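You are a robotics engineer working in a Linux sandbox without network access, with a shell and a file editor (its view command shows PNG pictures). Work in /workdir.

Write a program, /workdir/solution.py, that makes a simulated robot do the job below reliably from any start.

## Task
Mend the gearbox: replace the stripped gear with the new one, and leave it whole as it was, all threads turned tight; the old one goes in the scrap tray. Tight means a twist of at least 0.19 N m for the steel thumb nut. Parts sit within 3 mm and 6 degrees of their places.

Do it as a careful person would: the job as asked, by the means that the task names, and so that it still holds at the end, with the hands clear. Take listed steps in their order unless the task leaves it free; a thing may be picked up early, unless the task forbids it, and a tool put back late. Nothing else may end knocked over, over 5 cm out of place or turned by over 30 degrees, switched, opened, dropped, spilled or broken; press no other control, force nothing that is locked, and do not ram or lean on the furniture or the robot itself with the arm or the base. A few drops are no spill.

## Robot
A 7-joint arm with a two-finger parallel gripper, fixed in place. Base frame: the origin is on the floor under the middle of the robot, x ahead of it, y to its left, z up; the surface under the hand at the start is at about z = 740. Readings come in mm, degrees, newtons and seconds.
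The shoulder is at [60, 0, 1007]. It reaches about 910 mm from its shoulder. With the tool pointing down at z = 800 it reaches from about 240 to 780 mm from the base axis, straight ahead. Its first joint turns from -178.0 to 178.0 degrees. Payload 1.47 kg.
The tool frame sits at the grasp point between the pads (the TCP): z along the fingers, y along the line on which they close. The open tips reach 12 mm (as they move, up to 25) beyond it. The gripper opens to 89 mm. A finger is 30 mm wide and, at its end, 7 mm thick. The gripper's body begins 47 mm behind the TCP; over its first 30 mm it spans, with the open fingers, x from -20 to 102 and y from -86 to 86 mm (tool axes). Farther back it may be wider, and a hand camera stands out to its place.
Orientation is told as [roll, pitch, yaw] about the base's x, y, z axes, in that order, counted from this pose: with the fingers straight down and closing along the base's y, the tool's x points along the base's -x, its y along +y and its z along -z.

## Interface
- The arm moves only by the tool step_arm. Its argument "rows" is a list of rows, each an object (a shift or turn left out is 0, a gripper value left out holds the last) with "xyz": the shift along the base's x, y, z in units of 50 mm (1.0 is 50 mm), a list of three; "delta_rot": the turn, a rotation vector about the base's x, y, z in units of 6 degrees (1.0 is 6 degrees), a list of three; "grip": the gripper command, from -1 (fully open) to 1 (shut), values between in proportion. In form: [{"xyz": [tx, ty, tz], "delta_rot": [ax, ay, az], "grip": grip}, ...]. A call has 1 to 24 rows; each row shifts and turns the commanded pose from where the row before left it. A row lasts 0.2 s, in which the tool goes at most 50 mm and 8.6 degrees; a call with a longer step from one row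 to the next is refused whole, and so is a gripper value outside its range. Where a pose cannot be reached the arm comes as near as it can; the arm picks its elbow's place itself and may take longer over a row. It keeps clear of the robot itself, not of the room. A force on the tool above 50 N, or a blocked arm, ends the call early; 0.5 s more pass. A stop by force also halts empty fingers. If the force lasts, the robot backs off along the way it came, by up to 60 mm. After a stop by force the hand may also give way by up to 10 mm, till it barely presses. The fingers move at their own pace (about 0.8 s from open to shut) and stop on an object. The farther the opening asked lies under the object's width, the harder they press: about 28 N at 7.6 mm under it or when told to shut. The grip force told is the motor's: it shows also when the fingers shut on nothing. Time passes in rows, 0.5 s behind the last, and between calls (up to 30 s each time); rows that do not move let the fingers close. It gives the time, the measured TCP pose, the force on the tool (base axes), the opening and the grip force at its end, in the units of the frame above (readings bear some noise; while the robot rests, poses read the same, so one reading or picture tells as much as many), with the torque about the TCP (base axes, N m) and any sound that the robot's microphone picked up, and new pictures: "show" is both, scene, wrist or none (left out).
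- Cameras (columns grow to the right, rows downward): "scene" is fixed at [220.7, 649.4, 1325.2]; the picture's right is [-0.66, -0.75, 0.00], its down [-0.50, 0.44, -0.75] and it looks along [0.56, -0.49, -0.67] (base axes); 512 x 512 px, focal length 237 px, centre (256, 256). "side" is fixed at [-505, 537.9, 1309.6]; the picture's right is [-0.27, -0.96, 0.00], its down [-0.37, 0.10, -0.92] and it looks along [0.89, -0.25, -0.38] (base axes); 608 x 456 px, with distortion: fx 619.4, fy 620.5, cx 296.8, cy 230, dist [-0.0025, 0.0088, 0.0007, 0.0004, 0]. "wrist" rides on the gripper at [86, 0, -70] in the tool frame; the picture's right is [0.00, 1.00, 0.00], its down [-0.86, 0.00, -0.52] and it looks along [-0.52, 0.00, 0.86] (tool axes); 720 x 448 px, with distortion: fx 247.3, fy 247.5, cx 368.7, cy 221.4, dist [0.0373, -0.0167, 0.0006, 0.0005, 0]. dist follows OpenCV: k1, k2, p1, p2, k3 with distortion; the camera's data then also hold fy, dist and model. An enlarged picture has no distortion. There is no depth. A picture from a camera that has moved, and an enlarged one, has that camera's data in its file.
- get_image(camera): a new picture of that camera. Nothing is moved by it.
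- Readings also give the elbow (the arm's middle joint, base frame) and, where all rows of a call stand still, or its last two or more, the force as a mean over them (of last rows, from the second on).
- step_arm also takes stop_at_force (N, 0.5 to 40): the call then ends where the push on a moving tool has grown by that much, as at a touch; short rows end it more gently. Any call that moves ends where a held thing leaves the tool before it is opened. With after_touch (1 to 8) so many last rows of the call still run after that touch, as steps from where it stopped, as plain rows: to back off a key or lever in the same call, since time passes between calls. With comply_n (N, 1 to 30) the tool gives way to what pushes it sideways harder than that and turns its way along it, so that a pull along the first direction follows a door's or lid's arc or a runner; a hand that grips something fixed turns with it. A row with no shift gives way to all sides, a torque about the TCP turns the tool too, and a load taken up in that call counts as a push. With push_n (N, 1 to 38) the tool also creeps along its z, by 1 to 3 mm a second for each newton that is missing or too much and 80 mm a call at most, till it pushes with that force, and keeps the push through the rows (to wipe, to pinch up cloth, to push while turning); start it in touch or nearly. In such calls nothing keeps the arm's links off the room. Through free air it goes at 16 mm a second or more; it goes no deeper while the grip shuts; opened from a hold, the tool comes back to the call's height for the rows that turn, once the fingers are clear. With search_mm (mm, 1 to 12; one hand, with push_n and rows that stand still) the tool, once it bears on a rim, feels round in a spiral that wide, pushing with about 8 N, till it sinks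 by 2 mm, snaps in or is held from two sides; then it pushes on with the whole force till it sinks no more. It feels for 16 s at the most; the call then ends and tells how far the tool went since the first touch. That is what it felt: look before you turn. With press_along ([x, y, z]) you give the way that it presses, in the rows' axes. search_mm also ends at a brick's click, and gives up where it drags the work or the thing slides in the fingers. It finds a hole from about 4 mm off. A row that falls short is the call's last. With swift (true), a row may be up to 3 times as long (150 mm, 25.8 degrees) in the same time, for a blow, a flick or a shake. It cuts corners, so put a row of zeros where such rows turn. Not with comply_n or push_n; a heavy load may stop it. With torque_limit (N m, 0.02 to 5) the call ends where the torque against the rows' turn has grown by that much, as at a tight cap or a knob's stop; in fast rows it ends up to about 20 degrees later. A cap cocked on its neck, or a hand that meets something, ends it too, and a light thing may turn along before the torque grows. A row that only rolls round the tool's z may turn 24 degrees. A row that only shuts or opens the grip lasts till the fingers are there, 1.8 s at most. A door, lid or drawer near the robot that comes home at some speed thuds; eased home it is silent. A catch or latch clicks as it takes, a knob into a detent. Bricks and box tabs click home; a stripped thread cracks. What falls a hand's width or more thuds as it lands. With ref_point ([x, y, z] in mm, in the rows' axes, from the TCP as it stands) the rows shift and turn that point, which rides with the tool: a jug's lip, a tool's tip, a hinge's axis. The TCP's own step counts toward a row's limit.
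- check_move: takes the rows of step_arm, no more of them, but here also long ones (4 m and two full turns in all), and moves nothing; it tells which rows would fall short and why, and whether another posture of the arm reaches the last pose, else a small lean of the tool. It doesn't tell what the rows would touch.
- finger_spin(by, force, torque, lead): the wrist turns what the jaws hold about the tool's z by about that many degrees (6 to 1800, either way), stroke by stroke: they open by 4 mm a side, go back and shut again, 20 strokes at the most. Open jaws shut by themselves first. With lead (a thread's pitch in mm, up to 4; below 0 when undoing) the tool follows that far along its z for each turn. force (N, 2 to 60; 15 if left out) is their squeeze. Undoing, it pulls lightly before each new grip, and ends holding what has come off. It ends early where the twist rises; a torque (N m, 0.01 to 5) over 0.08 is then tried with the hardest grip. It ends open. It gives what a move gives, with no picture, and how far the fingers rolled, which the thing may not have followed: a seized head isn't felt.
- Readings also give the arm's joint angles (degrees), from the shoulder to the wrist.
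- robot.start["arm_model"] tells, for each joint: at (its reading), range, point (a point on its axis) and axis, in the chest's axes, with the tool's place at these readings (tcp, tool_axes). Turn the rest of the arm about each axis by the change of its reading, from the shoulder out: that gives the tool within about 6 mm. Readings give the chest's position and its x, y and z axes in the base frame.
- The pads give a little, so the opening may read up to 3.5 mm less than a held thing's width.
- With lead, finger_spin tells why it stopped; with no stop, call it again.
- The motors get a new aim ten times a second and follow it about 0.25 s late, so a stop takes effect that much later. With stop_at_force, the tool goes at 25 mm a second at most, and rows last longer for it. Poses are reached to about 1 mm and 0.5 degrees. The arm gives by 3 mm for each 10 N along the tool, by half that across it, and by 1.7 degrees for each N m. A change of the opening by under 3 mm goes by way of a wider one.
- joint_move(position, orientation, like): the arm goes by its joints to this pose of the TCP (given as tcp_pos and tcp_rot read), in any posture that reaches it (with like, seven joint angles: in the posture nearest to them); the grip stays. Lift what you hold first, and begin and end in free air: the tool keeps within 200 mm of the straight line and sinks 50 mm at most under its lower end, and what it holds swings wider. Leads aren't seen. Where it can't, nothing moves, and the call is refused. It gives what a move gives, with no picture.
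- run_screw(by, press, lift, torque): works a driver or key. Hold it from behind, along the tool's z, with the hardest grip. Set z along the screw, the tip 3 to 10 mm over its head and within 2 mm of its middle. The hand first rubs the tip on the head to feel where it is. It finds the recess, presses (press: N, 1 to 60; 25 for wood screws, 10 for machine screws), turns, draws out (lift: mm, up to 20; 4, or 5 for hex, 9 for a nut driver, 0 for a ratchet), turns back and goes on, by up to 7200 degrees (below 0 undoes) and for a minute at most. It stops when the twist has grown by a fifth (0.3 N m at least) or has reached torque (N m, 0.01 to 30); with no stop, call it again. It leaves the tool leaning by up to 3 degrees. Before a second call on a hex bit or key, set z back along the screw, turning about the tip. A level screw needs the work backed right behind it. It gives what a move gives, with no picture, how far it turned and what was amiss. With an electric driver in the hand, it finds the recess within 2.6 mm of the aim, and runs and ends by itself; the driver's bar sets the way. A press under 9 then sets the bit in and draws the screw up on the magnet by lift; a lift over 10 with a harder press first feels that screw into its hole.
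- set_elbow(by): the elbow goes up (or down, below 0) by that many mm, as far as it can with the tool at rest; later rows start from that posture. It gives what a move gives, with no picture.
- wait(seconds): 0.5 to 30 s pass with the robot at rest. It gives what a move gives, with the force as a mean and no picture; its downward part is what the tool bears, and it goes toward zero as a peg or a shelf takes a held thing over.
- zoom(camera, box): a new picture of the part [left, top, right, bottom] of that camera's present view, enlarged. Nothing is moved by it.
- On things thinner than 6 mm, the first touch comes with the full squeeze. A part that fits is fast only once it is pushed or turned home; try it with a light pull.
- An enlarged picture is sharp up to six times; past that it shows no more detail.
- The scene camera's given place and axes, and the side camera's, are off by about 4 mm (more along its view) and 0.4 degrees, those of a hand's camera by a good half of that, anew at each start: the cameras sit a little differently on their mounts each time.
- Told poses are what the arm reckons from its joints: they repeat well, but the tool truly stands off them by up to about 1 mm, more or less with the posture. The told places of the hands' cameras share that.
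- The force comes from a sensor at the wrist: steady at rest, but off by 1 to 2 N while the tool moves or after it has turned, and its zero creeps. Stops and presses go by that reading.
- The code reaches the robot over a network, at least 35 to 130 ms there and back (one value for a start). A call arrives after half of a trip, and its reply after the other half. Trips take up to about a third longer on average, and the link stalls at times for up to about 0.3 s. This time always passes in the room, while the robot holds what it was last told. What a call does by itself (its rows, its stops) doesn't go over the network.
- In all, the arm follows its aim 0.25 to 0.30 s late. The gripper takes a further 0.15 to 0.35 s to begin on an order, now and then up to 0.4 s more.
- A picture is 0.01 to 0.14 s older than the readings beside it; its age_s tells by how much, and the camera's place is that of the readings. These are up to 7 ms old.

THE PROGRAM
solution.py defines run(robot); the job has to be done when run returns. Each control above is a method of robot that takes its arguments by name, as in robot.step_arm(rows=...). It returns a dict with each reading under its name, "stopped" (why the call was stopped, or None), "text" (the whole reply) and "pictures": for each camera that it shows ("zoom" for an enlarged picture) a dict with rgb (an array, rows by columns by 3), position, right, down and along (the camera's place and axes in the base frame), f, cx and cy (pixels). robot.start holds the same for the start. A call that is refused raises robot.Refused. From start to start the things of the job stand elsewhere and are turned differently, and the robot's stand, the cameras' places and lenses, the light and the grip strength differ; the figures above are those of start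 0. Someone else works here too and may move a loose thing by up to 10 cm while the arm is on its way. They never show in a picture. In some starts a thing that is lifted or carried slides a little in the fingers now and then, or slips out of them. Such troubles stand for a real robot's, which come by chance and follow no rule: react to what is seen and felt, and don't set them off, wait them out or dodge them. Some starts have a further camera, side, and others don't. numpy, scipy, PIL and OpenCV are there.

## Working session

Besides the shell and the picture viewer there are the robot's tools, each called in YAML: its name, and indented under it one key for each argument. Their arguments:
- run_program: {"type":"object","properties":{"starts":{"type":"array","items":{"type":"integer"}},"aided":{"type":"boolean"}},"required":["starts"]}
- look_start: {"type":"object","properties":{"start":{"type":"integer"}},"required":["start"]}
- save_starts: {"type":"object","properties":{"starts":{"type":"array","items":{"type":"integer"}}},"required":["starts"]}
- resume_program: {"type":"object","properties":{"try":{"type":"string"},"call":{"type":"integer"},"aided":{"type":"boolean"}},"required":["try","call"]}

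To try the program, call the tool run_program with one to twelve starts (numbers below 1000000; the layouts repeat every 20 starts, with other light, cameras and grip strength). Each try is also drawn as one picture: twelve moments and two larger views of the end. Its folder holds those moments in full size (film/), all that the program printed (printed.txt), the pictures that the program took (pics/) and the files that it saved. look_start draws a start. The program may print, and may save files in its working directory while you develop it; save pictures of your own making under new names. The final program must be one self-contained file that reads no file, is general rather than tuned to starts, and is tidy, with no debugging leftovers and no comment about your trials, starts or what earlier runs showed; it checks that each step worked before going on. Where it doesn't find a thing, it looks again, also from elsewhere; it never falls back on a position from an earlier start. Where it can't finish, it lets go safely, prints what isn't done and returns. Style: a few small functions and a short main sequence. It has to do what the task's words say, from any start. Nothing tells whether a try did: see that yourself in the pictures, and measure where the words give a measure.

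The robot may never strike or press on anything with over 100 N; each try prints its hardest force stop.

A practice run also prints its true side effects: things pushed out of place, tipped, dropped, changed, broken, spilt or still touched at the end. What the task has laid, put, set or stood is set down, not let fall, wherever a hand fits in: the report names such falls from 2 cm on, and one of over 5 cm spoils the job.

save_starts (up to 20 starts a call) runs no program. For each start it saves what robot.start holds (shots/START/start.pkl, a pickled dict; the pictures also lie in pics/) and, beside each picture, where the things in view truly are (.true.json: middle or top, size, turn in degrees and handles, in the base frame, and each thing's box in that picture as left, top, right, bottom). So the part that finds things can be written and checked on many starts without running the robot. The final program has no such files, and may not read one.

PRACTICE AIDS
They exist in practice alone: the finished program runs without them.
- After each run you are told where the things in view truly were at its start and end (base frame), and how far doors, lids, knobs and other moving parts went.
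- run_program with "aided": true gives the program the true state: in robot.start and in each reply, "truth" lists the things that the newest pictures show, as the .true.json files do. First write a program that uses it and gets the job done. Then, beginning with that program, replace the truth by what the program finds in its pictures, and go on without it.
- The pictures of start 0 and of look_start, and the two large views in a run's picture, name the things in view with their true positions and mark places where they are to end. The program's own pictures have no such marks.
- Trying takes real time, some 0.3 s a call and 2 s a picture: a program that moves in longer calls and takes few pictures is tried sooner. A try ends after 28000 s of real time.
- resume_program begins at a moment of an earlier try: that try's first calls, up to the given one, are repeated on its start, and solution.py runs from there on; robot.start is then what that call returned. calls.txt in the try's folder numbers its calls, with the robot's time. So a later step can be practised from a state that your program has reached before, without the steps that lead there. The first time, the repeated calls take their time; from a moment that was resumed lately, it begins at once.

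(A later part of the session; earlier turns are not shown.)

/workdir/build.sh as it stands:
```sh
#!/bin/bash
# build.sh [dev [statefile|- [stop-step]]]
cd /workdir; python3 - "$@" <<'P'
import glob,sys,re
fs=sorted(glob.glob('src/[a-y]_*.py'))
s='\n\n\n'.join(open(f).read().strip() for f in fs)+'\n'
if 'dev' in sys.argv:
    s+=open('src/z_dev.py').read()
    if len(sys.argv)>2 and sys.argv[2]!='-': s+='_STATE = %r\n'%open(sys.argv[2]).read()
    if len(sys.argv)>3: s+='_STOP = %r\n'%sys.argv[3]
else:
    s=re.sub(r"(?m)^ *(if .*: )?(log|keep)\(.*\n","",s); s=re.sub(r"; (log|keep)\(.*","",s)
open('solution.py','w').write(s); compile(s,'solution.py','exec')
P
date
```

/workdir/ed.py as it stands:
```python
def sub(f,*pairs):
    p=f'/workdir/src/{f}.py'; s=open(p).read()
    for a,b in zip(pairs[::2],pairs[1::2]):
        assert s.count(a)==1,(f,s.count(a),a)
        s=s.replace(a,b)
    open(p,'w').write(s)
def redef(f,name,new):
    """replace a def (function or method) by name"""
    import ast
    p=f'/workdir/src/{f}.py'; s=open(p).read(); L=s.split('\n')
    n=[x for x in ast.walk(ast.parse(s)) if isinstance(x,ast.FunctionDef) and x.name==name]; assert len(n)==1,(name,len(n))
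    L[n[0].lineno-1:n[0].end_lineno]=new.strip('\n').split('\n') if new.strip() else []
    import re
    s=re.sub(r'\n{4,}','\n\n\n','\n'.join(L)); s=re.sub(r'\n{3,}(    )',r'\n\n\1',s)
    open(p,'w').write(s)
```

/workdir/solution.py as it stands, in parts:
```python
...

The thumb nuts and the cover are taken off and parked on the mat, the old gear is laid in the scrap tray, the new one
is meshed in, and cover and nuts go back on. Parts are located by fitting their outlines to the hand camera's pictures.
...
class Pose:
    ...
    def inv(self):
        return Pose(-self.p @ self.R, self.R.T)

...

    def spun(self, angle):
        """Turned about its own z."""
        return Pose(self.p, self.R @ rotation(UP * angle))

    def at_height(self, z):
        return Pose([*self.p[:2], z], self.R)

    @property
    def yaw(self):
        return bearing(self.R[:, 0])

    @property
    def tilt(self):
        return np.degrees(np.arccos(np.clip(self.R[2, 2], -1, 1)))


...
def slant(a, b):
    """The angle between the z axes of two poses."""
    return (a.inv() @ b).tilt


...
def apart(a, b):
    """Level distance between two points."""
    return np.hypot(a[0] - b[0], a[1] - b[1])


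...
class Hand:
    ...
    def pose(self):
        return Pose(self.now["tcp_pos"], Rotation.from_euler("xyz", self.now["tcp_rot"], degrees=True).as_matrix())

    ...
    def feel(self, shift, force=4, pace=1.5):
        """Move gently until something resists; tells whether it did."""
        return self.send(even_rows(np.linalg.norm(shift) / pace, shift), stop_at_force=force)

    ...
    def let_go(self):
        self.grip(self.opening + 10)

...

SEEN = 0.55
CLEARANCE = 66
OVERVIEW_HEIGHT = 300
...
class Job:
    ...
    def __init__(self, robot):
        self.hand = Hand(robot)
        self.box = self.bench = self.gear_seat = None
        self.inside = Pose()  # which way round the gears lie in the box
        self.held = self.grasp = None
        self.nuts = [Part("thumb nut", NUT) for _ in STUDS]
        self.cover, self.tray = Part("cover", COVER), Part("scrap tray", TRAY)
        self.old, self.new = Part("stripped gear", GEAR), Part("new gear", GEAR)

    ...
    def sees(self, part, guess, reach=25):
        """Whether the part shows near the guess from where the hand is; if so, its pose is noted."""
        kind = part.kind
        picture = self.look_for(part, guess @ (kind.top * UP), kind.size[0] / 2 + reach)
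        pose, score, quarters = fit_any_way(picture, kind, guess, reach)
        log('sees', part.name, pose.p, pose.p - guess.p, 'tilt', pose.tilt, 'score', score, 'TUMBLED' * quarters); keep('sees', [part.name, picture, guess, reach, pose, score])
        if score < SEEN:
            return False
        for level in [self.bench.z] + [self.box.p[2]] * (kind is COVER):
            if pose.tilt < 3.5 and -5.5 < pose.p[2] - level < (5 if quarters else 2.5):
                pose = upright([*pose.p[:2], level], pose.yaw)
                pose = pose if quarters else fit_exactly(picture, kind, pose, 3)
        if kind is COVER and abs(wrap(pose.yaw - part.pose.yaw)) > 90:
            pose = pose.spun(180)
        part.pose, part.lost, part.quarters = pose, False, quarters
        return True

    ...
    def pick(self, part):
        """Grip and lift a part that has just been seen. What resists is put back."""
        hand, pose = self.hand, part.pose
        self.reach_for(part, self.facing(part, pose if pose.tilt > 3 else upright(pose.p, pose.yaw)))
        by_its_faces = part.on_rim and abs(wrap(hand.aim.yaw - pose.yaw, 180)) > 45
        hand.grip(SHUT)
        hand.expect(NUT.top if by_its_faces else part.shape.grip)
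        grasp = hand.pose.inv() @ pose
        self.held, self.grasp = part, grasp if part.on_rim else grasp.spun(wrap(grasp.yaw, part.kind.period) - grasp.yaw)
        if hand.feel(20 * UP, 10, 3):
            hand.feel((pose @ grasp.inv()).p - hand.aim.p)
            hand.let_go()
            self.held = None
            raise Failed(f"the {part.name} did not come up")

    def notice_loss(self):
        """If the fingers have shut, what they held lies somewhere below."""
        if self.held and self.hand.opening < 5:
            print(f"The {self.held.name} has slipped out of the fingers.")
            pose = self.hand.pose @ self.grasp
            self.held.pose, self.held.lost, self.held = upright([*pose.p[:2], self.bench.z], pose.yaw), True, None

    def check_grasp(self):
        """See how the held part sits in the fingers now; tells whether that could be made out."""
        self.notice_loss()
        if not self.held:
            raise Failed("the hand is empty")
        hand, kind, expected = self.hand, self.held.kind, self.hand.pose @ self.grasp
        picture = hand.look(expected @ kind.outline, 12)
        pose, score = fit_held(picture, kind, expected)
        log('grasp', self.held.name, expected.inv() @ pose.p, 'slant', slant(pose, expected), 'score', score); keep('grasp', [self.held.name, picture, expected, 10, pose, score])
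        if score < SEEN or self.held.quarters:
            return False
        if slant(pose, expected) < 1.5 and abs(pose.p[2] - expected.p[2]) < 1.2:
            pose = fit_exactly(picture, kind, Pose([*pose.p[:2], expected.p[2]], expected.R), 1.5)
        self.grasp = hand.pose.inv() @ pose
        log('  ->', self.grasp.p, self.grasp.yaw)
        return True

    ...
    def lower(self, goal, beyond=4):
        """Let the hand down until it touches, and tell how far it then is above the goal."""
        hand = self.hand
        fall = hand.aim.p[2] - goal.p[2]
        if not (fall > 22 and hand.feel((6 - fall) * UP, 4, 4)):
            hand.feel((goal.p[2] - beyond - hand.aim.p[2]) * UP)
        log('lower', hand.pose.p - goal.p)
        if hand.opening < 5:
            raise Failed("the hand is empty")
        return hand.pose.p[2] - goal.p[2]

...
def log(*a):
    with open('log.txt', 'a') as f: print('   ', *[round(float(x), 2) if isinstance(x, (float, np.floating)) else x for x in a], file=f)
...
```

View /workdir/my/m.png

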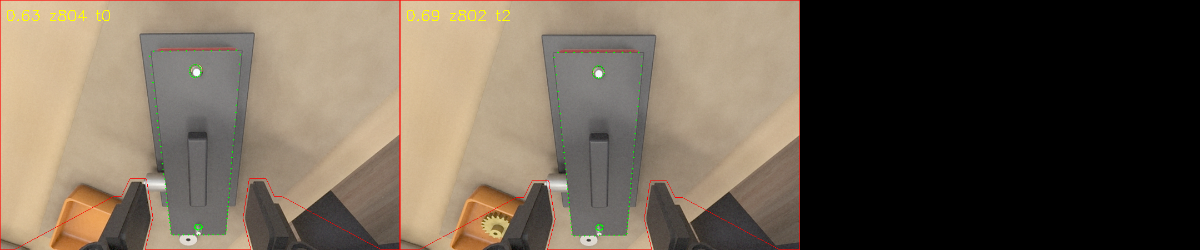

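```bash
cd /workdir && cat > e32.py <<'E'
from ed import *
sub('f_job','''SEEN = 0.55
''','''SEEN, CONFIRMED = 0.55, 0.42  # the least score of a fit anywhere, and of one just where the part is expected
''','''        if score < SEEN:
            return False
        for level''','''        as_known = guess is part.pose and apart(pose.p, guess.p) < 2 and abs(pose.p[2] - guess.p[2]) < 5 and slant(pose, guess) < 3
        if score < (CONFIRMED if as_known else SEEN):
            return False
        for level''','''        if score < SEEN or self.held.quarters:
            return False
        if slant(pose, expected) < 1.5 and abs(pose.p[2] - expected.p[2]) < 1.2:
''','''        unmoved = slant(pose, expected) < 1.5 and abs(pose.p[2] - expected.p[2]) < 1.2
        if score < (CONFIRMED if unmoved else SEEN) or self.held.quarters:
            return False
        if unmoved:
''','''            hand.feel((pose @ grasp.inv()).p - hand.aim.p)
            hand.let_go()
            self.held = None
''','''            if not hand.empty:
                hand.feel((pose @ grasp.inv()).p - hand.aim.p)
                hand.let_go()
            self.held, part.lost = None, True
''','if self.held and self.hand.opening < 5:','if self.held and self.hand.empty:','''        if hand.opening < 5:
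''','''        if hand.empty:
''')
sub('f_job','''        as_known = guess is part.pose and apart(pose.p, guess.p) < 2 and abs(pose.p[2] - guess.p[2]) < 5 and slant(pose, guess) < 3
        if score < (CONFIRMED if as_known else SEEN):''','''        unmoved = guess is part.pose and all(abs(pose.p - guess.p) < [2, 2, 5]) and slant(pose, guess) < 3
        if score < (CONFIRMED if unmoved else SEEN):''')
sub('e_hand','''    @property
    def twist(self):''','''    @property
    def empty(self):
        """Whether the jaws have shut on nothing."""
        return self.opening < 5

    @property
    def twist(self):''')
E
python3 e32.py; ./build.sh dev; python3 - <<'E'
import glob,re,numpy as np
rows=[]
for f in glob.glob('/workdir/runs/0[23]*/log.txt'):
    if '_PDROP' in open(f.replace('log.txt','solution.py')).read(): continue
    for l in open(f):
        m=re.match(r'\s*sees (cover|thumb nut|new gear) \[(.*?)\] \[(.*?)\] tilt (\S+) score (\S+)',l)
        if m and float(m[5])>.55:
            p=[float(x) for x in m[2].split()]; d=[float(x) for x in m[3].split()]
            if p[2]>780: rows.append((m[1],np.hypot(*d[:2]),d[2],float(m[4]),float(m[5])))
for k in ('cover','thumb nut','new gear'):
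    a=np.array([r[1:] for r in rows if r[0]==k]); print(k,len(a)); print(np.percentile(a,[0,2,50,98,100],axis=0).round(2).T)
E
```

```text
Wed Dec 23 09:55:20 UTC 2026
cover 121
[[ 0.06  0.14  0.75  1.53  1.7 ]
 [-3.44 -3.05 -2.33 -0.61 -0.21]
 [ 0.17  0.36  1.32  1.82  1.89]
 [ 0.63  0.68  0.72  0.78  0.85]]
thumb nut 120
[[ 0.07  0.11  0.51  1.58  2.18]
 [-1.49 -0.54  0.14  0.79  1.05]
 [ 0.01  0.07  0.33  1.02  1.39]
 [ 0.8   0.82  0.95  0.97  0.97]]
new gear 60
[[ 0.04  0.04  0.37  0.96  1.16]
 [-0.89 -0.77 -0.16  0.44  0.54]
 [ 0.02  0.04  0.15  0.44  0.45]
 [ 0.9   0.91  0.93  0.95  0.95]]
```

```bash
cd /workdir && python3 -c "
from ed import *
sub('g_steps','abs(nut.pose.p[2] - seat.p[2]) < 2):','nut.pose.p[2] - seat.p[2] < 2):')" && rm -rf /tmp/src_032 && cp -r src /tmp/src_032 && ./build.sh && wc -l solution.py && awk 'length>130{print FNR": "length}' solution.py; grep -cE "[^.]\b(log|keep)\(" solution.py; md5sum solution.py
```

```text
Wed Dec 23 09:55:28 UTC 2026
1411 solution.py
0
18b0f61fe9195fe0cd227d2d3373ca0a  solution.py
```

run_program:
  starts: [94,95,96,97,98,99,100,101,102,103]

```text
start 94: the program ran to its end; ended at 564 s after 280 calls; force stops 0; side effects: none; picture: runs/032_start94/film.png
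truly, at the start (base frame, mm): gearbox housing middle [465.0, 309.0, 784.0], turned -31.0 degrees; brass pinion middle [424.0, 327.0, 796.0], turned -31.0 degrees; large gear middle [490.0, 287.0, 796.0], turned -31.0 degrees; new gear middle [633.0, 183.0, 759.0], turned -143.0 degrees; gear cover middle [462.0, 304.0, 815.0], turned -31.0 degrees; steel thumb nut middle [403.0, 340.0, 817.0], turned -31.0 degrees; steel thumb nut middle [521.0, 268.0, 817.0], turned -31.0 degrees; stripped gear middle [452.0, 311.0, 796.0], turned -31.0 degrees; scrap top [422.0, 498.0, 755.0], turned -51.0 degrees; brown work mat middle [509.0, 304.0, 745.0], turned -51.0 degrees; scrap tray middle [422.0, 498.0, 765.0], turned -51.0 degrees
truly, at the end (base frame, mm): gearbox housing middle [463.0, 308.0, 784.0], turned -32.0 degrees; brass pinion middle [423.0, 327.0, 796.0], turned -32.0 degrees; large gear middle [488.0, 286.0, 796.0], turned -32.0 degrees; new gear middle [451.0, 310.0, 796.0], turned 148.0 degrees; gear cover middle [461.0, 304.0, 815.0], turned -32.0 degrees; steel thumb nut middle [402.0, 340.0, 817.0], turned 132.0 degrees; steel thumb nut middle [519.0, 267.0, 817.0], turned -82.0 degrees; stripped gear middle [423.0, 499.0, 763.0], turned -15.0 degrees; scrap top [422.0, 498.0, 755.0], turned -51.0 degrees; brown work mat middle [509.0, 304.0, 745.0], turned -51.0 degrees; scrap tray middle [422.0, 498.0, 765.0], turned -51.0 degrees; gearbox leaflet middle [716.0, 527.0, 873.0], turned -45.0 degrees
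Thumb nut 1 is tightened to 0.35 N m.
Thumb nut 2 is tightened to 0.37 N m.
The gearbox is mended.

start 95: the program ran to its end; ended at 554 s after 260 calls; force stops 0; side effects: none; picture: runs/032_start95/film.png
truly, at the start (base frame, mm): gearbox housing middle [461.0, 283.0, 784.0], turned -41.0 degrees; brass pinion middle [424.0, 307.0, 796.0], turned -41.0 degrees; large gear middle [482.0, 257.0, 796.0], turned -41.0 degrees; new gear middle [569.0, 184.0, 759.0], turned -145.0 degrees; gear cover middle [458.0, 278.0, 815.0], turned -41.0 degrees; steel thumb nut middle [406.0, 324.0, 817.0], turned -41.0 degrees; steel thumb nut middle [510.0, 233.0, 817.0], turned -41.0 degrees; stripped gear middle [450.0, 287.0, 796.0], turned -41.0 degrees; scrap top [330.0, 400.0, 755.0], turned -147.0 degrees; brown work mat middle [452.0, 299.0, 745.0], turned -36.0 degrees
truly, at the end (base frame, mm): gearbox housing middle [461.0, 282.0, 784.0], turned -41.0 degrees; brass pinion middle [424.0, 307.0, 796.0], turned -41.0 degrees; large gear middle [482.0, 256.0, 796.0], turned -41.0 degrees; new gear middle [448.0, 285.0, 796.0], turned 139.0 degrees; gear cover middle [457.0, 277.0, 815.0], turned -41.0 degrees; steel thumb nut middle [405.0, 323.0, 817.0], turned 137.0 degrees; steel thumb nut middle [509.0, 232.0, 817.0], turned -93.0 degrees; stripped gear middle [330.0, 402.0, 763.0], turned -21.0 degrees; scrap top [330.0, 401.0, 755.0], turned -147.0 degrees; brown work mat middle [452.0, 299.0, 745.0], turned -36.0 degrees; scrap tray middle [330.0, 401.0, 765.0], turned -147.0 degrees; gearbox leaflet middle [681.0, 559.0, 873.0], turned -57.0 degrees
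Thumb nut 1 is tightened to 0.33 N m.
Thumb nut 2 is tightened to 0.31 N m.
The gearbox is mended.

start 96: the program ran to its end; ended at 701 s after 368 calls; force stops 0; side effects: none; picture: runs/032_start96/film.png
truly, at the start (base frame, mm): gearbox housing middle [462.0, 248.0, 784.0], turned -40.0 degrees; brass pinion middle [425.0, 271.0, 796.0], turned -40.0 degrees; large gear middle [484.0, 222.0, 796.0], turned -40.0 degrees; new gear middle [462.0, 407.0, 759.0], turned -159.0 degrees; gear cover middle [458.0, 243.0, 815.0], turned -40.0 degrees; steel thumb nut middle [405.0, 287.0, 817.0], turned -40.0 degrees; steel thumb nut middle [511.0, 199.0, 817.0], turned -40.0 degrees; stripped gear middle [450.0, 251.0, 796.0], turned -40.0 degrees; scrap top [347.0, 449.0, 755.0], turned -44.0 degrees
truly, at the end (base frame, mm): gearbox housing middle [461.0, 247.0, 784.0], turned -40.0 degrees; brass pinion middle [424.0, 271.0, 796.0], turned -40.0 degrees; large gear middle [482.0, 221.0, 796.0], turned -40.0 degrees; new gear middle [449.0, 250.0, 796.0], turned 83.0 degrees; gear cover middle [457.0, 243.0, 815.0], turned -41.0 degrees; steel thumb nut middle [405.0, 287.0, 817.0], turned 83.0 degrees; steel thumb nut middle [510.0, 198.0, 817.0], turned -88.0 degrees; stripped gear middle [348.0, 451.0, 763.0], turned -12.0 degrees; scrap top [347.0, 449.0, 755.0], turned -44.0 degrees; brown work mat middle [455.0, 267.0, 745.0], turned -44.0 degrees; scrap tray middle [347.0, 449.0, 765.0], turned -44.0 degrees; gearbox leaflet middle [793.0, 436.0, 873.0], turned -65.0 degrees
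Thumb nut 1 is tightened to 0.30 N m.
start the second nut: a move was cut short
The thumb nut has slipped out of the fingers.
Thumb nut 2 is tightened to 0.30 N m.
The gearbox is mended.

start 97: the program ran to its end; ended at 579 s after 306 calls; force stops 0; side effects: none; picture: runs/032_start97/film.png
truly, at the start (base frame, mm): gearbox housing middle [355.0, 327.0, 784.0], turned -82.0 degrees; brass pinion middle [343.0, 370.0, 796.0], turned -82.0 degrees; large gear middle [353.0, 294.0, 796.0], turned -82.0 degrees; new gear middle [476.0, 250.0, 759.0], turned 29.0 degrees; gear cover middle [349.0, 327.0, 815.0], turned -82.0 degrees; steel thumb nut middle [340.0, 395.0, 817.0], turned -82.0 degrees; steel thumb nut middle [358.0, 258.0, 817.0], turned -82.0 degrees; stripped gear middle [348.0, 338.0, 796.0], turned -82.0 degrees; scrap top [245.0, 479.0, 755.0], turned -37.0 degrees; brown work mat middle [377.0, 313.0, 745.0], turned -37.0 degrees; scrap tray middle [245.0, 479.0, 765.0], turned -37.0 degrees; gearbox leaflet middle [612.0, 541.0, 873.0], turned -52.0 degrees
truly, at the end (base frame, mm): gearbox housing middle [354.0, 326.0, 784.0], turned -83.0 degrees; brass pinion middle [342.0, 369.0, 796.0], turned -83.0 degrees; large gear middle [352.0, 293.0, 796.0], turned -83.0 degrees; gear cover middle [348.0, 325.0, 815.0], turned -82.0 degrees; steel thumb nut middle [339.0, 394.0, 817.0], turned 108.0 degrees; steel thumb nut middle [357.0, 257.0, 817.0], turned 115.0 degrees; stripped gear middle [247.0, 480.0, 763.0], turned -60.0 degrees; scrap top [245.0, 479.0, 755.0], turned -37.0 degrees; brown work mat middle [377.0, 313.0, 745.0], turned -37.0 degrees; scrap tray middle [245.0, 479.0, 765.0], turned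 -37.0 degrees; gearbox leaflet middle [612.0, 541.0, 873.0], turned -52.0 degrees
Thumb nut 1 is tightened to 0.31 N m.
start the second nut: the grip has missed
Thumb nut 2 is tightened to 0.32 N m.
The gearbox is mended.

start 98: the program ran to its end; ended at 574 s after 299 calls; force stops 0; side effects: none; picture: runs/032_start98/film.png
truly, at the start (base frame, mm): gearbox housing middle [444.0, 272.0, 784.0], turned -51.0 degrees; brass pinion middle [411.0, 302.0, 796.0], turned -51.0 degrees; large gear middle [460.0, 243.0, 796.0], turned -51.0 degrees; new gear middle [624.0, 226.0, 759.0], turned 19.0 degrees; gear cover middle [439.0, 268.0, 815.0], turned -51.0 degrees; steel thumb nut middle [395.0, 322.0, 817.0], turned -51.0 degrees; steel thumb nut middle [483.0, 215.0, 817.0], turned -51.0 degrees; stripped gear middle [433.0, 278.0, 796.0], turned -51.0 degrees; scrap top [279.0, 422.0, 755.0], turned -35.0 degrees; brown work mat middle [417.0, 260.0, 745.0], turned -35.0 degrees; scrap tray middle [279.0, 422.0, 765.0], turned -35.0 degrees; gearbox leaflet middle [574.0, 535.0, 873.0], turned -44.0 degrees
truly, at the end (base frame, mm): gearbox housing middle [444.0, 272.0, 784.0], turned -51.0 degrees; brass pinion middle [411.0, 302.0, 796.0], turned -51.0 degrees; large gear middle [459.0, 242.0, 796.0], turned -51.0 degrees; gear cover middle [439.0, 269.0, 815.0], turned -51.0 degrees; steel thumb nut middle [396.0, 322.0, 817.0], turned 125.0 degrees; steel thumb nut middle [482.0, 214.0, 817.0], turned -83.0 degrees; stripped gear middle [281.0, 423.0, 763.0], turned -31.0 degrees; scrap top [280.0, 422.0, 755.0], turned -35.0 degrees; brown work mat middle [418.0, 260.0, 745.0], turned -35.0 degrees; scrap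 tray middle [280.0, 422.0, 765.0], turned -35.0 degrees; gearbox leaflet middle [574.0, 535.0, 873.0], turned -44.0 degrees
Thumb nut 1 is tightened to 0.28 N m.
Thumb nut 2 is tightened to 0.33 N m.
The gearbox is mended.

start 99: the program ran to its end; ended at 530 s after 259 calls; force stops 0; side effects: none; picture: runs/032_start99/film.png
truly, at the start (base frame, mm): gearbox housing middle [475.0, 315.0, 784.0], turned -40.0 degrees; large gear middle [496.0, 289.0, 796.0], turned -40.0 degrees; new gear middle [632.0, 197.0, 759.0], turned -46.0 degrees; gear cover middle [471.0, 310.0, 815.0], turned -40.0 degrees; steel thumb nut middle [418.0, 354.0, 817.0], turned -40.0 degrees; steel thumb nut middle [524.0, 266.0, 817.0], turned -40.0 degrees; stripped gear middle [463.0, 318.0, 796.0], turned -40.0 degrees; scrap top [326.0, 435.0, 755.0], turned -41.0 degrees; scrap tray middle [326.0, 435.0, 765.0], turned -41.0 degrees; red t-shirt middle [276.0, 766.0, 779.0], its own corners (two of the hem, then the upper outer ends) [[337.0, 742.0, 745.0], [268.0, 745.0, 745.0], [209.0, 851.0, 745.0], [288.0, 812.0, 745.0]], the middle of its top edge [278.0, 791.0, 823.0], 17% lying open
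truly, at the end (base frame, mm): gearbox housing middle [473.0, 314.0, 784.0], turned -40.0 degrees; large gear middle [495.0, 288.0, 796.0], turned -40.0 degrees; new gear middle [460.0, 317.0, 796.0], turned -111.0 degrees; gear cover middle [469.0, 309.0, 815.0], turned -40.0 degrees; steel thumb nut middle [416.0, 353.0, 817.0], turned 127.0 degrees; steel thumb nut middle [522.0, 265.0, 817.0], turned -69.0 degrees; stripped gear middle [326.0, 438.0, 763.0], turned -13.0 degrees; scrap top [326.0, 436.0, 755.0], turned -41.0 degrees; scrap tray middle [326.0, 436.0, 765.0], turned -41.0 degrees; brown work mat middle [445.0, 260.0, 745.0], turned -41.0 degrees; gearbox leaflet middle [682.0, 453.0, 873.0], turned -32.0 degrees
Thumb nut 1 is tightened to 0.34 N m.
Thumb nut 2 is tightened to 0.29 N m.
The gearbox is mended.

start 100: the program ran to its end; ended at 597 s after 307 calls; force stops 0; side effects: none; picture: runs/032_start100/film.png
truly, at the start (base frame, mm): gearbox housing middle [564.0, 287.0, 784.0], turned -35.0 degrees; brass pinion middle [525.0, 308.0, 796.0], turned -35.0 degrees; large gear middle [588.0, 263.0, 796.0], turned -35.0 degrees; new gear middle [734.0, 144.0, 759.0], turned 57.0 degrees; gear cover middle [561.0, 282.0, 815.0], turned -35.0 degrees; steel thumb nut middle [504.0, 322.0, 817.0], turned -35.0 degrees; steel thumb nut middle [617.0, 242.0, 817.0], turned -35.0 degrees; stripped gear middle [552.0, 290.0, 796.0], turned -35.0 degrees; scrap top [426.0, 409.0, 755.0], turned 98.0 degrees; brown work mat middle [527.0, 286.0, 745.0], turned -45.0 degrees; scrap tray middle [426.0, 409.0, 765.0], turned 98.0 degrees
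truly, at the end (base frame, mm): gearbox housing middle [564.0, 288.0, 784.0], turned -37.0 degrees; brass pinion middle [525.0, 309.0, 796.0], turned -36.0 degrees; large gear middle [587.0, 263.0, 796.0], turned -37.0 degrees; new gear middle [551.0, 290.0, 796.0], turned -18.0 degrees; gear cover middle [560.0, 283.0, 815.0], turned -37.0 degrees; steel thumb nut middle [505.0, 324.0, 817.0], turned 118.0 degrees; steel thumb nut middle [616.0, 242.0, 817.0], turned -85.0 degrees; stripped gear middle [427.0, 411.0, 763.0], turned -16.0 degrees; scrap top [426.0, 410.0, 755.0], turned 98.0 degrees; brown work mat middle [527.0, 287.0, 745.0], turned -45.0 degrees; scrap tray middle [426.0, 410.0, 765.0], turned 98.0 degrees; gearbox leaflet middle [807.0, 469.0, 873.0], turned -34.0 degrees
Thumb nut 1 is tightened to 0.28 N m.
Thumb nut 2 is tightened to 0.27 N m.
The gearbox is mended.

start 101: the program ran to its end; ended at 611 s after 329 calls; force stops 0; side effects: none; picture: runs/032_start101/film.png
truly, at the start (base frame, mm): gearbox housing middle [312.0, 323.0, 784.0], turned -62.0 degrees; brass pinion middle [287.0, 359.0, 796.0], turned -62.0 degrees; large gear middle [322.0, 291.0, 796.0], turned -62.0 degrees; new gear middle [366.0, 466.0, 759.0], turned 53.0 degrees; gear cover middle [307.0, 320.0, 815.0], turned -62.0 degrees; steel thumb nut middle [275.0, 381.0, 817.0], turned -62.0 degrees; steel thumb nut middle [339.0, 259.0, 817.0], turned -62.0 degrees; stripped gear middle [303.0, 330.0, 796.0], turned -62.0 degrees; scrap top [455.0, 425.0, 752.0], turned -117.0 degrees; brown work mat middle [349.0, 328.0, 745.0], turned -45.0 degrees; red t-shirt middle [170.0, 802.0, 779.0], its own corners (two of the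 hem, then the upper outer ends) [[231.0, 778.0, 745.0], [162.0, 780.0, 745.0], [103.0, 886.0, 745.0], [182.0, 847.0, 745.0]], the middle of its top edge [172.0, 826.0, 823.0], 17% lying open; scrap tray middle [456.0, 426.0, 762.0], turned -117.0 degrees
truly, at the end (base frame, mm): gearbox housing middle [312.0, 323.0, 784.0], turned -64.0 degrees; brass pinion middle [287.0, 360.0, 796.0], turned -64.0 degrees; large gear middle [321.0, 290.0, 796.0], turned -64.0 degrees; new gear middle [301.0, 330.0, 796.0], turned 45.0 degrees; gear cover middle [306.0, 319.0, 815.0], turned -64.0 degrees; steel thumb nut middle [275.0, 382.0, 817.0], turned 156.0 degrees; steel thumb nut middle [337.0, 258.0, 817.0], turned -84.0 degrees; stripped gear middle [456.0, 424.0, 761.0], turned 174.0 degrees; scrap top [456.0, 426.0, 752.0], turned -118.0 degrees; brown work mat middle [349.0, 328.0, 745.0], turned -45.0 degrees; scrap tray middle [457.0, 427.0, 762.0], turned -118.0 degrees; gearbox leaflet middle [642.0, 528.0, 873.0], turned -46.0 degrees
take off the first nut: a move was cut short
The thumb nut has slipped out of the fingers.
Thumb nut 1 is tightened to 0.33 N m.
Thumb nut 2 is tightened to 0.31 N m.
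The gearbox is mended.

start 102: the program ran to its end; ended at 586 s after 303 calls; force stops 0; side effects: none; picture: runs/032_start102/film.png
truly, at the start (base frame, mm): gearbox housing middle [527.0, 205.0, 784.0], turned -57.0 degrees; brass pinion middle [498.0, 239.0, 796.0], turned -57.0 degrees; large gear middle [540.0, 174.0, 796.0], turned -57.0 degrees; new gear middle [585.0, 329.0, 748.0], turned 112.0 degrees; gear cover middle [522.0, 202.0, 815.0], turned -57.0 degrees; steel thumb nut middle [484.0, 260.0, 817.0], turned -57.0 degrees; steel thumb nut middle [560.0, 144.0, 817.0], turned -57.0 degrees; stripped gear middle [517.0, 212.0, 796.0], turned -57.0 degrees; scrap top [396.0, 358.0, 755.0], turned -37.0 degrees; brown work mat middle [525.0, 189.0, 745.0], turned -37.0 degrees
truly, at the end (base frame, mm): gearbox housing middle [526.0, 204.0, 784.0], turned -57.0 degrees; brass pinion middle [497.0, 238.0, 796.0], turned -57.0 degrees; large gear middle [539.0, 173.0, 796.0], turned -57.0 degrees; new gear middle [515.0, 211.0, 796.0], turned -3.0 degrees; gear cover middle [522.0, 201.0, 815.0], turned -58.0 degrees; steel thumb nut middle [484.0, 259.0, 817.0], turned 116.0 degrees; steel thumb nut middle [558.0, 143.0, 817.0], turned -87.0 degrees; stripped gear middle [398.0, 359.0, 763.0], turned -32.0 degrees; scrap top [396.0, 358.0, 755.0], turned -37.0 degrees; brown work mat middle [526.0, 190.0, 745.0], turned -37.0 degrees; scrap tray middle [396.0, 358.0, 765.0], turned -37.0 degrees; gearbox leaflet middle [666.0, 503.0, 873.0], turned -51.0 degrees
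Thumb nut 1 is tightened to 0.27 N m.
Thumb nut 2 is tightened to 0.33 N m.
The gearbox is mended.

start 103: the program ran to its end; ended at 543 s after 270 calls; force stops 0; side effects: none; picture: runs/032_start103/film.png
truly, at the start (base frame, mm): gearbox housing middle [447.0, 269.0, 784.0], turned -73.0 degrees; brass pinion middle [429.0, 310.0, 796.0], turned -73.0 degrees; large gear middle [451.0, 236.0, 796.0], turned -73.0 degrees; new gear middle [530.0, 138.0, 759.0], turned 15.0 degrees; gear cover middle [442.0, 267.0, 815.0], turned -73.0 degrees; steel thumb nut middle [422.0, 334.0, 817.0], turned -73.0 degrees; steel thumb nut middle [462.0, 201.0, 817.0], turned -73.0 degrees; stripped gear middle [439.0, 279.0, 796.0], turned -73.0 degrees; scrap top [351.0, 432.0, 755.0], turned -46.0 degrees; scrap tray middle [351.0, 432.0, 765.0], turned -46.0 degrees; red t-shirt middle [312.0, 731.0, 779.0], its own corners (two of the hem, then the upper outer ends) [[373.0, 707.0, 745.0], [304.0, 709.0, 745.0], [245.0, 815.0, 745.0], [323.0, 777.0, 745.0]], the middle of its top edge [314.0, 755.0, 823.0], 17% lying open
truly, at the end (base frame, mm): gearbox housing middle [447.0, 269.0, 784.0], turned -73.0 degrees; brass pinion middle [428.0, 309.0, 796.0], turned -73.0 degrees; large gear middle [450.0, 235.0, 796.0], turned -73.0 degrees; new gear middle [438.0, 278.0, 796.0], turned 125.0 degrees; gear cover middle [441.0, 266.0, 815.0], turned -73.0 degrees; steel thumb nut middle [421.0, 333.0, 817.0], turned 89.0 degrees; steel thumb nut middle [461.0, 201.0, 817.0], turned -118.0 degrees; stripped gear middle [352.0, 432.0, 763.0], turned -55.0 degrees; scrap top [351.0, 432.0, 755.0], turned -46.0 degrees; brown work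 mat middle [453.0, 246.0, 745.0], turned -46.0 degrees; scrap tray middle [351.0, 432.0, 765.0], turned -46.0 degrees; gearbox leaflet middle [684.0, 448.0, 873.0], turned -62.0 degrees
Thumb nut 1 is tightened to 0.32 N m.
Thumb nut 2 is tightened to 0.33 N m.
The gearbox is mended.
```

run_program:
  starts: [104,105,106,147,148,109,110,111,112,113]

```text
start 104: the program ran to its end; ended at 659 s after 332 calls; force stops 0; side effects: none; picture: runs/033_start104/film.png
truly, at the start (base frame, mm): gearbox housing middle [439.0, 194.0, 784.0], turned -38.0 degrees; brass pinion middle [400.0, 216.0, 796.0], turned -38.0 degrees; large gear middle [461.0, 169.0, 796.0], turned -38.0 degrees; new gear middle [622.0, 276.0, 755.0], turned -48.0 degrees; gear cover middle [435.0, 189.0, 815.0], turned -38.0 degrees; steel thumb nut middle [381.0, 232.0, 817.0], turned -38.0 degrees; steel thumb nut middle [489.0, 146.0, 817.0], turned -38.0 degrees; stripped gear middle [427.0, 197.0, 796.0], turned -38.0 degrees; scrap top [484.0, 364.0, 755.0], turned -96.0 degrees; brown work mat middle [437.0, 254.0, 745.0], turned -42.0 degrees; scrap tray middle [484.0, 364.0, 765.0], turned -96.0 degrees; folded blue t-shirt middle [882.0, 65.0, 771.0], turned -44.0 degrees
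truly, at the end (base frame, mm): gearbox housing middle [437.0, 192.0, 784.0], turned -38.0 degrees; brass pinion middle [398.0, 215.0, 796.0], turned -38.0 degrees; large gear middle [459.0, 167.0, 796.0], turned -38.0 degrees; new gear middle [424.0, 195.0, 796.0], turned -147.0 degrees; gear cover middle [433.0, 188.0, 815.0], turned -38.0 degrees; steel thumb nut middle [379.0, 230.0, 817.0], turned -138.0 degrees; steel thumb nut middle [487.0, 145.0, 817.0], turned -80.0 degrees; stripped gear middle [485.0, 364.0, 763.0], turned 150.0 degrees; scrap top [485.0, 364.0, 755.0], turned -96.0 degrees; brown work mat middle [437.0, 255.0, 745.0], turned -42.0 degrees; scrap tray middle [485.0, 364.0, 765.0], turned -96.0 degrees; gearbox leaflet middle [661.0, 507.0, 873.0], turned -44.0 degrees
Thumb nut 1 is tightened to 0.31 N m.
start the second nut: the grip has missed
Thumb nut 2 is tightened to 0.29 N m.
The gearbox is mended.

start 105: the program ran to its end; ended at 562 s after 278 calls; force stops 0; side effects: none; picture: runs/033_start105/film.png
truly, at the start (base frame, mm): gearbox housing middle [412.0, 373.0, 784.0], turned -50.0 degrees; brass pinion middle [379.0, 403.0, 796.0], turned -50.0 degrees; large gear middle [429.0, 344.0, 796.0], turned -50.0 degrees; new gear middle [590.0, 308.0, 759.0], turned -11.0 degrees; gear cover middle [408.0, 370.0, 815.0], turned -50.0 degrees; steel thumb nut middle [363.0, 422.0, 817.0], turned -50.0 degrees; steel thumb nut middle [452.0, 317.0, 817.0], turned -50.0 degrees; stripped gear middle [401.0, 379.0, 796.0], turned -50.0 degrees; scrap top [430.0, 549.0, 755.0], turned -8.0 degrees
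truly, at the end (base frame, mm): gearbox housing middle [412.0, 373.0, 784.0], turned -51.0 degrees; brass pinion middle [380.0, 403.0, 796.0], turned -51.0 degrees; large gear middle [428.0, 343.0, 796.0], turned -51.0 degrees; new gear middle [400.0, 378.0, 796.0], turned 94.0 degrees; gear cover middle [408.0, 369.0, 815.0], turned -51.0 degrees; steel thumb nut middle [364.0, 422.0, 817.0], turned 108.0 degrees; steel thumb nut middle [451.0, 315.0, 817.0], turned -120.0 degrees; stripped gear middle [429.0, 548.0, 763.0], turned 120.0 degrees; scrap top [430.0, 549.0, 755.0], turned -8.0 degrees; brown work mat middle [449.0, 394.0, 745.0], turned -37.0 degrees; scrap tray middle [430.0, 549.0, 765.0], turned -8.0 degrees; gearbox leaflet middle [641.0, 639.0, 873.0], turned -34.0 degrees
Thumb nut 1 is tightened to 0.31 N m.
Thumb nut 2 is tightened to 0.32 N m.
The gearbox is mended.

start 106: the program ran to its end; ended at 565 s after 280 calls; force stops 0; side effects: none; picture: runs/033_start106/film.png
truly, at the start (base frame, mm): gearbox housing middle [473.0, 355.0, 784.0], turned -102.0 degrees; brass pinion middle [476.0, 399.0, 796.0], turned -102.0 degrees; large gear middle [460.0, 324.0, 796.0], turned -102.0 degrees; new gear middle [564.0, 531.0, 748.0], turned 42.0 degrees; gear cover middle [467.0, 356.0, 815.0], turned -102.0 degrees; steel thumb nut middle [481.0, 423.0, 817.0], turned -102.0 degrees; steel thumb nut middle [453.0, 288.0, 817.0], turned -102.0 degrees; stripped gear middle [471.0, 367.0, 796.0], turned -102.0 degrees; scrap top [406.0, 528.0, 755.0], turned 102.0 degrees; brown work mat middle [459.0, 377.0, 745.0], turned -48.0 degrees; scrap tray middle [406.0, 528.0, 765.0], turned 102.0 degrees
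truly, at the end (base frame, mm): gearbox housing middle [472.0, 355.0, 784.0], turned -102.0 degrees; brass pinion middle [476.0, 399.0, 796.0], turned -102.0 degrees; large gear middle [459.0, 324.0, 796.0], turned -102.0 degrees; new gear middle [469.0, 367.0, 796.0], turned -85.0 degrees; gear cover middle [467.0, 356.0, 815.0], turned -102.0 degrees; steel thumb nut middle [481.0, 423.0, 817.0], turned 98.0 degrees; steel thumb nut middle [452.0, 289.0, 817.0], turned -122.0 degrees; stripped gear middle [408.0, 529.0, 763.0], turned -88.0 degrees; scrap top [406.0, 529.0, 755.0], turned 102.0 degrees; brown work mat middle [459.0, 377.0, 745.0], turned -48.0 degrees; scrap tray middle [406.0, 529.0, 765.0], turned 102.0 degrees
Thumb nut 1 is tightened to 0.33 N m.
Thumb nut 2 is tightened to 0.35 N m.
The gearbox is mended.

start 147: the program ran to its end; ended at 577 s after 295 calls; force stops 0; side effects: none; picture: runs/033_start147/film.png
truly, at the start (base frame, mm): gearbox housing middle [396.0, 304.0, 784.0], turned -47.0 degrees; brass pinion middle [362.0, 332.0, 796.0], turned -47.0 degrees; large gear middle [414.0, 276.0, 796.0], turned -47.0 degrees; new gear middle [552.0, 258.0, 758.0], turned 3.0 degrees; gear cover middle [392.0, 300.0, 815.0], turned -47.0 degrees; steel thumb nut middle [345.0, 351.0, 817.0], turned -47.0 degrees; steel thumb nut middle [439.0, 250.0, 817.0], turned -47.0 degrees; stripped gear middle [385.0, 309.0, 796.0], turned -47.0 degrees; scrap top [266.0, 429.0, 755.0], turned -43.0 degrees; scrap tray middle [266.0, 429.0, 765.0], turned -43.0 degrees; brown work mat middle [378.0, 248.0, 745.0], turned -43.0 degrees; red t-shirt middle [241.0, 731.0, 779.0], its own corners (two of the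 hem, then the upper outer ends) [[302.0, 707.0, 745.0], [233.0, 709.0, 745.0], [174.0, 815.0, 745.0], [252.0, 777.0, 745.0]], the middle of its top edge [243.0, 755.0, 823.0], 17% lying open
truly, at the end (base frame, mm): gearbox housing middle [395.0, 304.0, 784.0], turned -46.0 degrees; brass pinion middle [360.0, 332.0, 796.0], turned -46.0 degrees; large gear middle [413.0, 276.0, 796.0], turned -46.0 degrees; new gear middle [382.0, 308.0, 796.0], turned -65.0 degrees; gear cover middle [389.0, 300.0, 815.0], turned -46.0 degrees; steel thumb nut middle [342.0, 350.0, 817.0], turned 145.0 degrees; steel thumb nut middle [438.0, 250.0, 817.0], turned -77.0 degrees; stripped gear middle [266.0, 431.0, 763.0], turned -22.0 degrees; scrap top [266.0, 430.0, 755.0], turned -43.0 degrees; scrap tray middle [266.0, 430.0, 765.0], turned -43.0 degrees; brown work mat middle [378.0, 249.0, 745.0], turned -43.0 degrees; gearbox leaflet middle [652.0, 436.0, 873.0], turned -53.0 degrees; red t-shirt middle [241.0, 731.0, 779.0], its own corners (two of the hem, then the upper outer ends) [[302.0, 707.0, 745.0], [233.0, 709.0, 745.0], [174.0, 815.0, 745.0], [252.0, 777.0, 745.0]], the middle of its top edge [243.0, 755.0, 823.0], 17% lying open
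Thumb nut 1 is tightened to 0.31 N m.
Thumb nut 2 is tightened to 0.35 N m.
The gearbox is mended.

start 148: the program ran to its end; ended at 591 s after 269 calls; force stops 0; side effects: none; picture: runs/033_start148/film.png
truly, at the start (base frame, mm): gearbox housing middle [416.0, 411.0, 784.0], turned -34.0 degrees; brass pinion middle [376.0, 431.0, 796.0], turned -34.0 degrees; large gear middle [440.0, 388.0, 796.0], turned -34.0 degrees; new gear middle [614.0, 276.0, 759.0], turned 9.0 degrees; gear cover middle [412.0, 406.0, 815.0], turned -34.0 degrees; steel thumb nut middle [355.0, 445.0, 817.0], turned -34.0 degrees; steel thumb nut middle [470.0, 368.0, 817.0], turned -34.0 degrees; stripped gear middle [403.0, 414.0, 796.0], turned -34.0 degrees; scrap top [392.0, 604.0, 754.0], turned 133.0 degrees; brown work mat middle [396.0, 424.0, 745.0], turned -43.0 degrees; scrap tray middle [393.0, 606.0, 763.0], turned 133.0 degrees
truly, at the end (base frame, mm): gearbox housing middle [415.0, 412.0, 784.0], turned -33.0 degrees; brass pinion middle [375.0, 431.0, 796.0], turned -33.0 degrees; large gear middle [439.0, 388.0, 796.0], turned -33.0 degrees; new gear middle [402.0, 413.0, 796.0], turned -52.0 degrees; gear cover middle [411.0, 407.0, 815.0], turned -33.0 degrees; steel thumb nut middle [354.0, 444.0, 817.0], turned 142.0 degrees; steel thumb nut middle [469.0, 369.0, 817.0], turned -53.0 degrees; stripped gear middle [396.0, 605.0, 762.0], turned 110.0 degrees; scrap top [393.0, 606.0, 753.0], turned 134.0 degrees; brown work mat middle [396.0, 424.0, 745.0], turned -43.0 degrees; scrap tray middle [395.0, 607.0, 763.0], turned 134.0 degrees; gearbox leaflet middle [693.0, 594.0, 873.0], turned -34.0 degrees
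Thumb nut 1 is tightened to 0.29 N m.
Thumb nut 2 is tightened to 0.28 N m.
The gearbox is mended.

start 109: the program ran to its end; ended at 587 s after 298 calls; force stops 0; side effects: none; picture: runs/033_start109/film.png
truly, at the start (base frame, mm): gearbox housing middle [382.0, -31.0, 784.0], turned -81.0 degrees; brass pinion middle [369.0, 12.0, 796.0], turned -81.0 degrees; large gear middle [381.0, -64.0, 796.0], turned -81.0 degrees; new gear middle [490.0, -102.0, 759.0], turned 175.0 degrees; gear cover middle [376.0, -32.0, 815.0], turned -81.0 degrees; steel thumb nut middle [365.0, 37.0, 817.0], turned -81.0 degrees; steel thumb nut middle [387.0, -100.0, 817.0], turned -81.0 degrees; stripped gear middle [375.0, -20.0, 796.0], turned -81.0 degrees; scrap top [444.0, 145.0, 755.0], turned -84.0 degrees; scrap tray middle [444.0, 145.0, 765.0], turned -84.0 degrees; red t-shirt middle [637.0, 397.0, 779.0], its own corners (two of the hem, then the upper outer ends) [[663.0, 336.0, 745.0], [616.0, 387.0, 745.0], [649.0, 504.0, 745.0], [677.0, 421.0, 745.0]], the middle of its top edge [656.0, 413.0, 823.0], 17% lying open; white basket middle [625.0, 415.0, 770.0], turned -90.0 degrees; gearbox leaflet middle [741.0, 3.0, 873.0], turned -103.0 degrees; brown work mat middle [411.0, -65.0, 745.0], turned -84.0 degrees
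truly, at the end (base frame, mm): gearbox housing middle [381.0, -31.0, 784.0], turned -82.0 degrees; brass pinion middle [369.0, 12.0, 796.0], turned -82.0 degrees; large gear middle [380.0, -65.0, 796.0], turned -82.0 degrees; new gear middle [374.0, -21.0, 796.0], turned 62.0 degrees; gear cover middle [375.0, -31.0, 815.0], turned -82.0 degrees; steel thumb nut middle [366.0, 36.0, 817.0], turned 72.0 degrees; steel thumb nut middle [385.0, -100.0, 817.0], turned -122.0 degrees; stripped gear middle [444.0, 146.0, 763.0], turned -63.0 degrees; scrap top [444.0, 145.0, 755.0], turned -84.0 degrees; scrap tray middle [444.0, 145.0, 765.0], turned -84.0 degrees; brown work mat middle [412.0, -65.0, 745.0], turned -84.0 degrees; gearbox leaflet middle [741.0, 3.0, 873.0], turned -103.0 degrees
Thumb nut 1 is tightened to 0.35 N m.
Thumb nut 2 is tightened to 0.33 N m.
The gearbox is mended.

start 110: the program ran to its end; ended at 595 s after 302 calls; force stops 0; side effects: none; picture: runs/033_start110/film.png
truly, at the start (base frame, mm): gearbox housing middle [454.0, 283.0, 784.0], turned -35.0 degrees; large gear middle [478.0, 259.0, 796.0], turned -35.0 degrees; new gear middle [713.0, 199.0, 759.0], turned 48.0 degrees; gear cover middle [451.0, 279.0, 815.0], turned -35.0 degrees; steel thumb nut middle [394.0, 318.0, 817.0], turned -35.0 degrees; steel thumb nut middle [507.0, 239.0, 817.0], turned -35.0 degrees; stripped gear middle [442.0, 286.0, 796.0], turned -35.0 degrees; scrap top [385.0, 469.0, 755.0], turned -48.0 degrees; brown work mat middle [482.0, 280.0, 745.0], turned -48.0 degrees; scrap tray middle [385.0, 469.0, 765.0], turned -48.0 degrees
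truly, at the end (base frame, mm): gearbox housing middle [454.0, 283.0, 784.0], turned -36.0 degrees; large gear middle [477.0, 258.0, 796.0], turned -36.0 degrees; new gear middle [441.0, 285.0, 796.0], turned -17.0 degrees; gear cover middle [450.0, 278.0, 815.0], turned -35.0 degrees; steel thumb nut middle [394.0, 318.0, 817.0], turned 130.0 degrees; steel thumb nut middle [506.0, 238.0, 817.0], turned -85.0 degrees; stripped gear middle [386.0, 470.0, 763.0], turned -12.0 degrees; scrap top [386.0, 470.0, 755.0], turned -48.0 degrees; brown work mat middle [482.0, 281.0, 745.0], turned -48.0 degrees; scrap tray middle [386.0, 470.0, 765.0], turned -48.0 degrees; gearbox leaflet middle [718.0, 466.0, 873.0], turned -32.0 degrees
fit the cover: the cover does not go on
Thumb nut 1 is tightened to 0.32 N m.
Thumb nut 2 is tightened to 0.33 N m.
The gearbox is mended.

start 111: the program ran to its end; ended at 537 s after 262 calls; force stops 0; side effects: none; picture: runs/033_start111/film.png
truly, at the start (base frame, mm): gearbox housing middle [460.0, 298.0, 784.0], turned -43.0 degrees; brass pinion middle [424.0, 323.0, 796.0], turned -43.0 degrees; large gear middle [480.0, 271.0, 796.0], turned -43.0 degrees; new gear middle [618.0, 293.0, 759.0], turned 55.0 degrees; gear cover middle [456.0, 293.0, 815.0], turned -43.0 degrees; steel thumb nut middle [406.0, 340.0, 817.0], turned -43.0 degrees; steel thumb nut middle [507.0, 246.0, 817.0], turned -43.0 degrees; stripped gear middle [449.0, 302.0, 796.0], turned -43.0 degrees; scrap top [356.0, 457.0, 755.0], turned -43.0 degrees; brown work mat middle [468.0, 276.0, 745.0], turned -43.0 degrees
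truly, at the end (base frame, mm): gearbox housing middle [459.0, 298.0, 784.0], turned -44.0 degrees; brass pinion middle [423.0, 324.0, 796.0], turned -43.0 degrees; large gear middle [479.0, 271.0, 796.0], turned -44.0 degrees; new gear middle [446.0, 302.0, 796.0], turned 11.0 degrees; gear cover middle [455.0, 294.0, 815.0], turned -44.0 degrees; steel thumb nut middle [405.0, 341.0, 817.0], turned 125.0 degrees; steel thumb nut middle [505.0, 246.0, 817.0], turned -69.0 degrees; stripped gear middle [359.0, 459.0, 763.0], turned -23.0 degrees; scrap top [357.0, 458.0, 755.0], turned -43.0 degrees; brown work mat middle [468.0, 277.0, 745.0], turned -43.0 degrees; scrap tray middle [357.0, 458.0, 765.0], turned -43.0 degrees; gearbox leaflet middle [638.0, 574.0, 873.0], turned -60.0 degrees
Thumb nut 1 is tightened to 0.36 N m.
Thumb nut 2 is tightened to 0.31 N m.
The gearbox is mended.

start 112: the program ran to its end; ended at 712 s after 361 calls; force stops 0; side effects: none; picture: runs/033_start112/film.png
truly, at the start (base frame, mm): gearbox housing middle [502.0, 312.0, 784.0], turned -11.0 degrees; brass pinion middle [458.0, 315.0, 796.0], turned -11.0 degrees; large gear middle [533.0, 299.0, 796.0], turned -11.0 degrees; new gear middle [656.0, 110.0, 759.0], turned 130.0 degrees; gear cover middle [501.0, 306.0, 815.0], turned -11.0 degrees; steel thumb nut middle [433.0, 320.0, 817.0], turned -11.0 degrees; steel thumb nut middle [569.0, 292.0, 817.0], turned -11.0 degrees; stripped gear middle [490.0, 309.0, 796.0], turned -11.0 degrees; scrap top [408.0, 458.0, 755.0], turned -43.0 degrees; scrap tray middle [408.0, 458.0, 765.0], turned -43.0 degrees; red t-shirt middle [347.0, 766.0, 779.0], its own corners (two of the hem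, then the upper outer ends) [[408.0, 742.0, 745.0], [339.0, 745.0, 745.0], [280.0, 851.0, 745.0], [358.0, 812.0, 745.0]], the middle of its top edge [349.0, 791.0, 823.0], 17% lying open
truly, at the end (base frame, mm): gearbox housing middle [502.0, 310.0, 784.0], turned -12.0 degrees; brass pinion middle [457.0, 314.0, 796.0], turned -12.0 degrees; large gear middle [533.0, 298.0, 796.0], turned -12.0 degrees; new gear middle [489.0, 307.0, 796.0], turned 6.0 degrees; gear cover middle [501.0, 304.0, 815.0], turned -12.0 degrees; steel thumb nut middle [433.0, 319.0, 817.0], turned 163.0 degrees; steel thumb nut middle [568.0, 290.0, 817.0], turned -66.0 degrees; stripped gear middle [406.0, 458.0, 763.0], turned 7.0 degrees; scrap top [408.0, 458.0, 755.0], turned -43.0 degrees; brown work mat middle [520.0, 278.0, 745.0], turned -43.0 degrees; scrap tray middle [408.0, 458.0, 765.0], turned -43.0 degrees; gearbox leaflet middle [800.0, 515.0, 873.0], turned -60.0 degrees
take off the second nut: a move was cut short
The thumb nut has slipped out of the fingers.
fit the new gear: a move was cut short
The new gear has slipped out of the fingers.
Thumb nut 1 is tightened to 0.29 N m.
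Thumb nut 2 is tightened to 0.33 N m.
The gearbox is mended.

start 113: the program ran to its end; ended at 609 s after 309 calls; force stops 1, the hardest at 50 N; side effects: none; picture: runs/033_start113/film.png
truly, at the start (base frame, mm): gearbox housing middle [451.0, 347.0, 784.0], turned -64.0 degrees; large gear middle [460.0, 315.0, 796.0], turned -64.0 degrees; new gear middle [600.0, 278.0, 759.0], turned -124.0 degrees; gear cover middle [446.0, 344.0, 815.0], turned -64.0 degrees; steel thumb nut middle [416.0, 407.0, 817.0], turned -64.0 degrees; steel thumb nut middle [476.0, 282.0, 817.0], turned -64.0 degrees; stripped gear middle [442.0, 355.0, 796.0], turned -64.0 degrees; scrap top [544.0, 476.0, 752.0], turned 17.0 degrees; brown work mat middle [475.0, 336.0, 745.0], turned -45.0 degrees; scrap tray middle [545.0, 477.0, 762.0], turned 17.0 degrees; red t-shirt middle [312.0, 802.0, 779.0], its own corners (two of the hem, then the upper outer ends) [[373.0, 778.0, 745.0], [304.0, 780.0, 745.0], [245.0, 886.0, 745.0], [323.0, 847.0, 745.0]], the middle of its top edge [314.0, 826.0, 823.0], 17% lying open
truly, at the end (base frame, mm): gearbox housing middle [450.0, 346.0, 784.0], turned -65.0 degrees; large gear middle [459.0, 314.0, 796.0], turned -65.0 degrees; new gear middle [440.0, 354.0, 796.0], turned -10.0 degrees; gear cover middle [444.0, 344.0, 815.0], turned -65.0 degrees; steel thumb nut middle [415.0, 406.0, 817.0], turned 93.0 degrees; steel thumb nut middle [474.0, 281.0, 817.0], turned -120.0 degrees; stripped gear middle [547.0, 475.0, 760.0], turned 25.0 degrees; scrap top [545.0, 477.0, 752.0], turned 18.0 degrees; brown work mat middle [475.0, 336.0, 745.0], turned -45.0 degrees; scrap tray middle [546.0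, 478.0, 762.0], turned 18.0 degrees; gearbox leaflet middle [693.0, 618.0, 873.0], turned -54.0 degrees
lay the stripped gear in the scrap tray: the stripped gear is not in the tray
Thumb nut 1 is tightened to 0.29 N m.
Thumb nut 2 is tightened to 0.30 N m.
The gearbox is mended.
```

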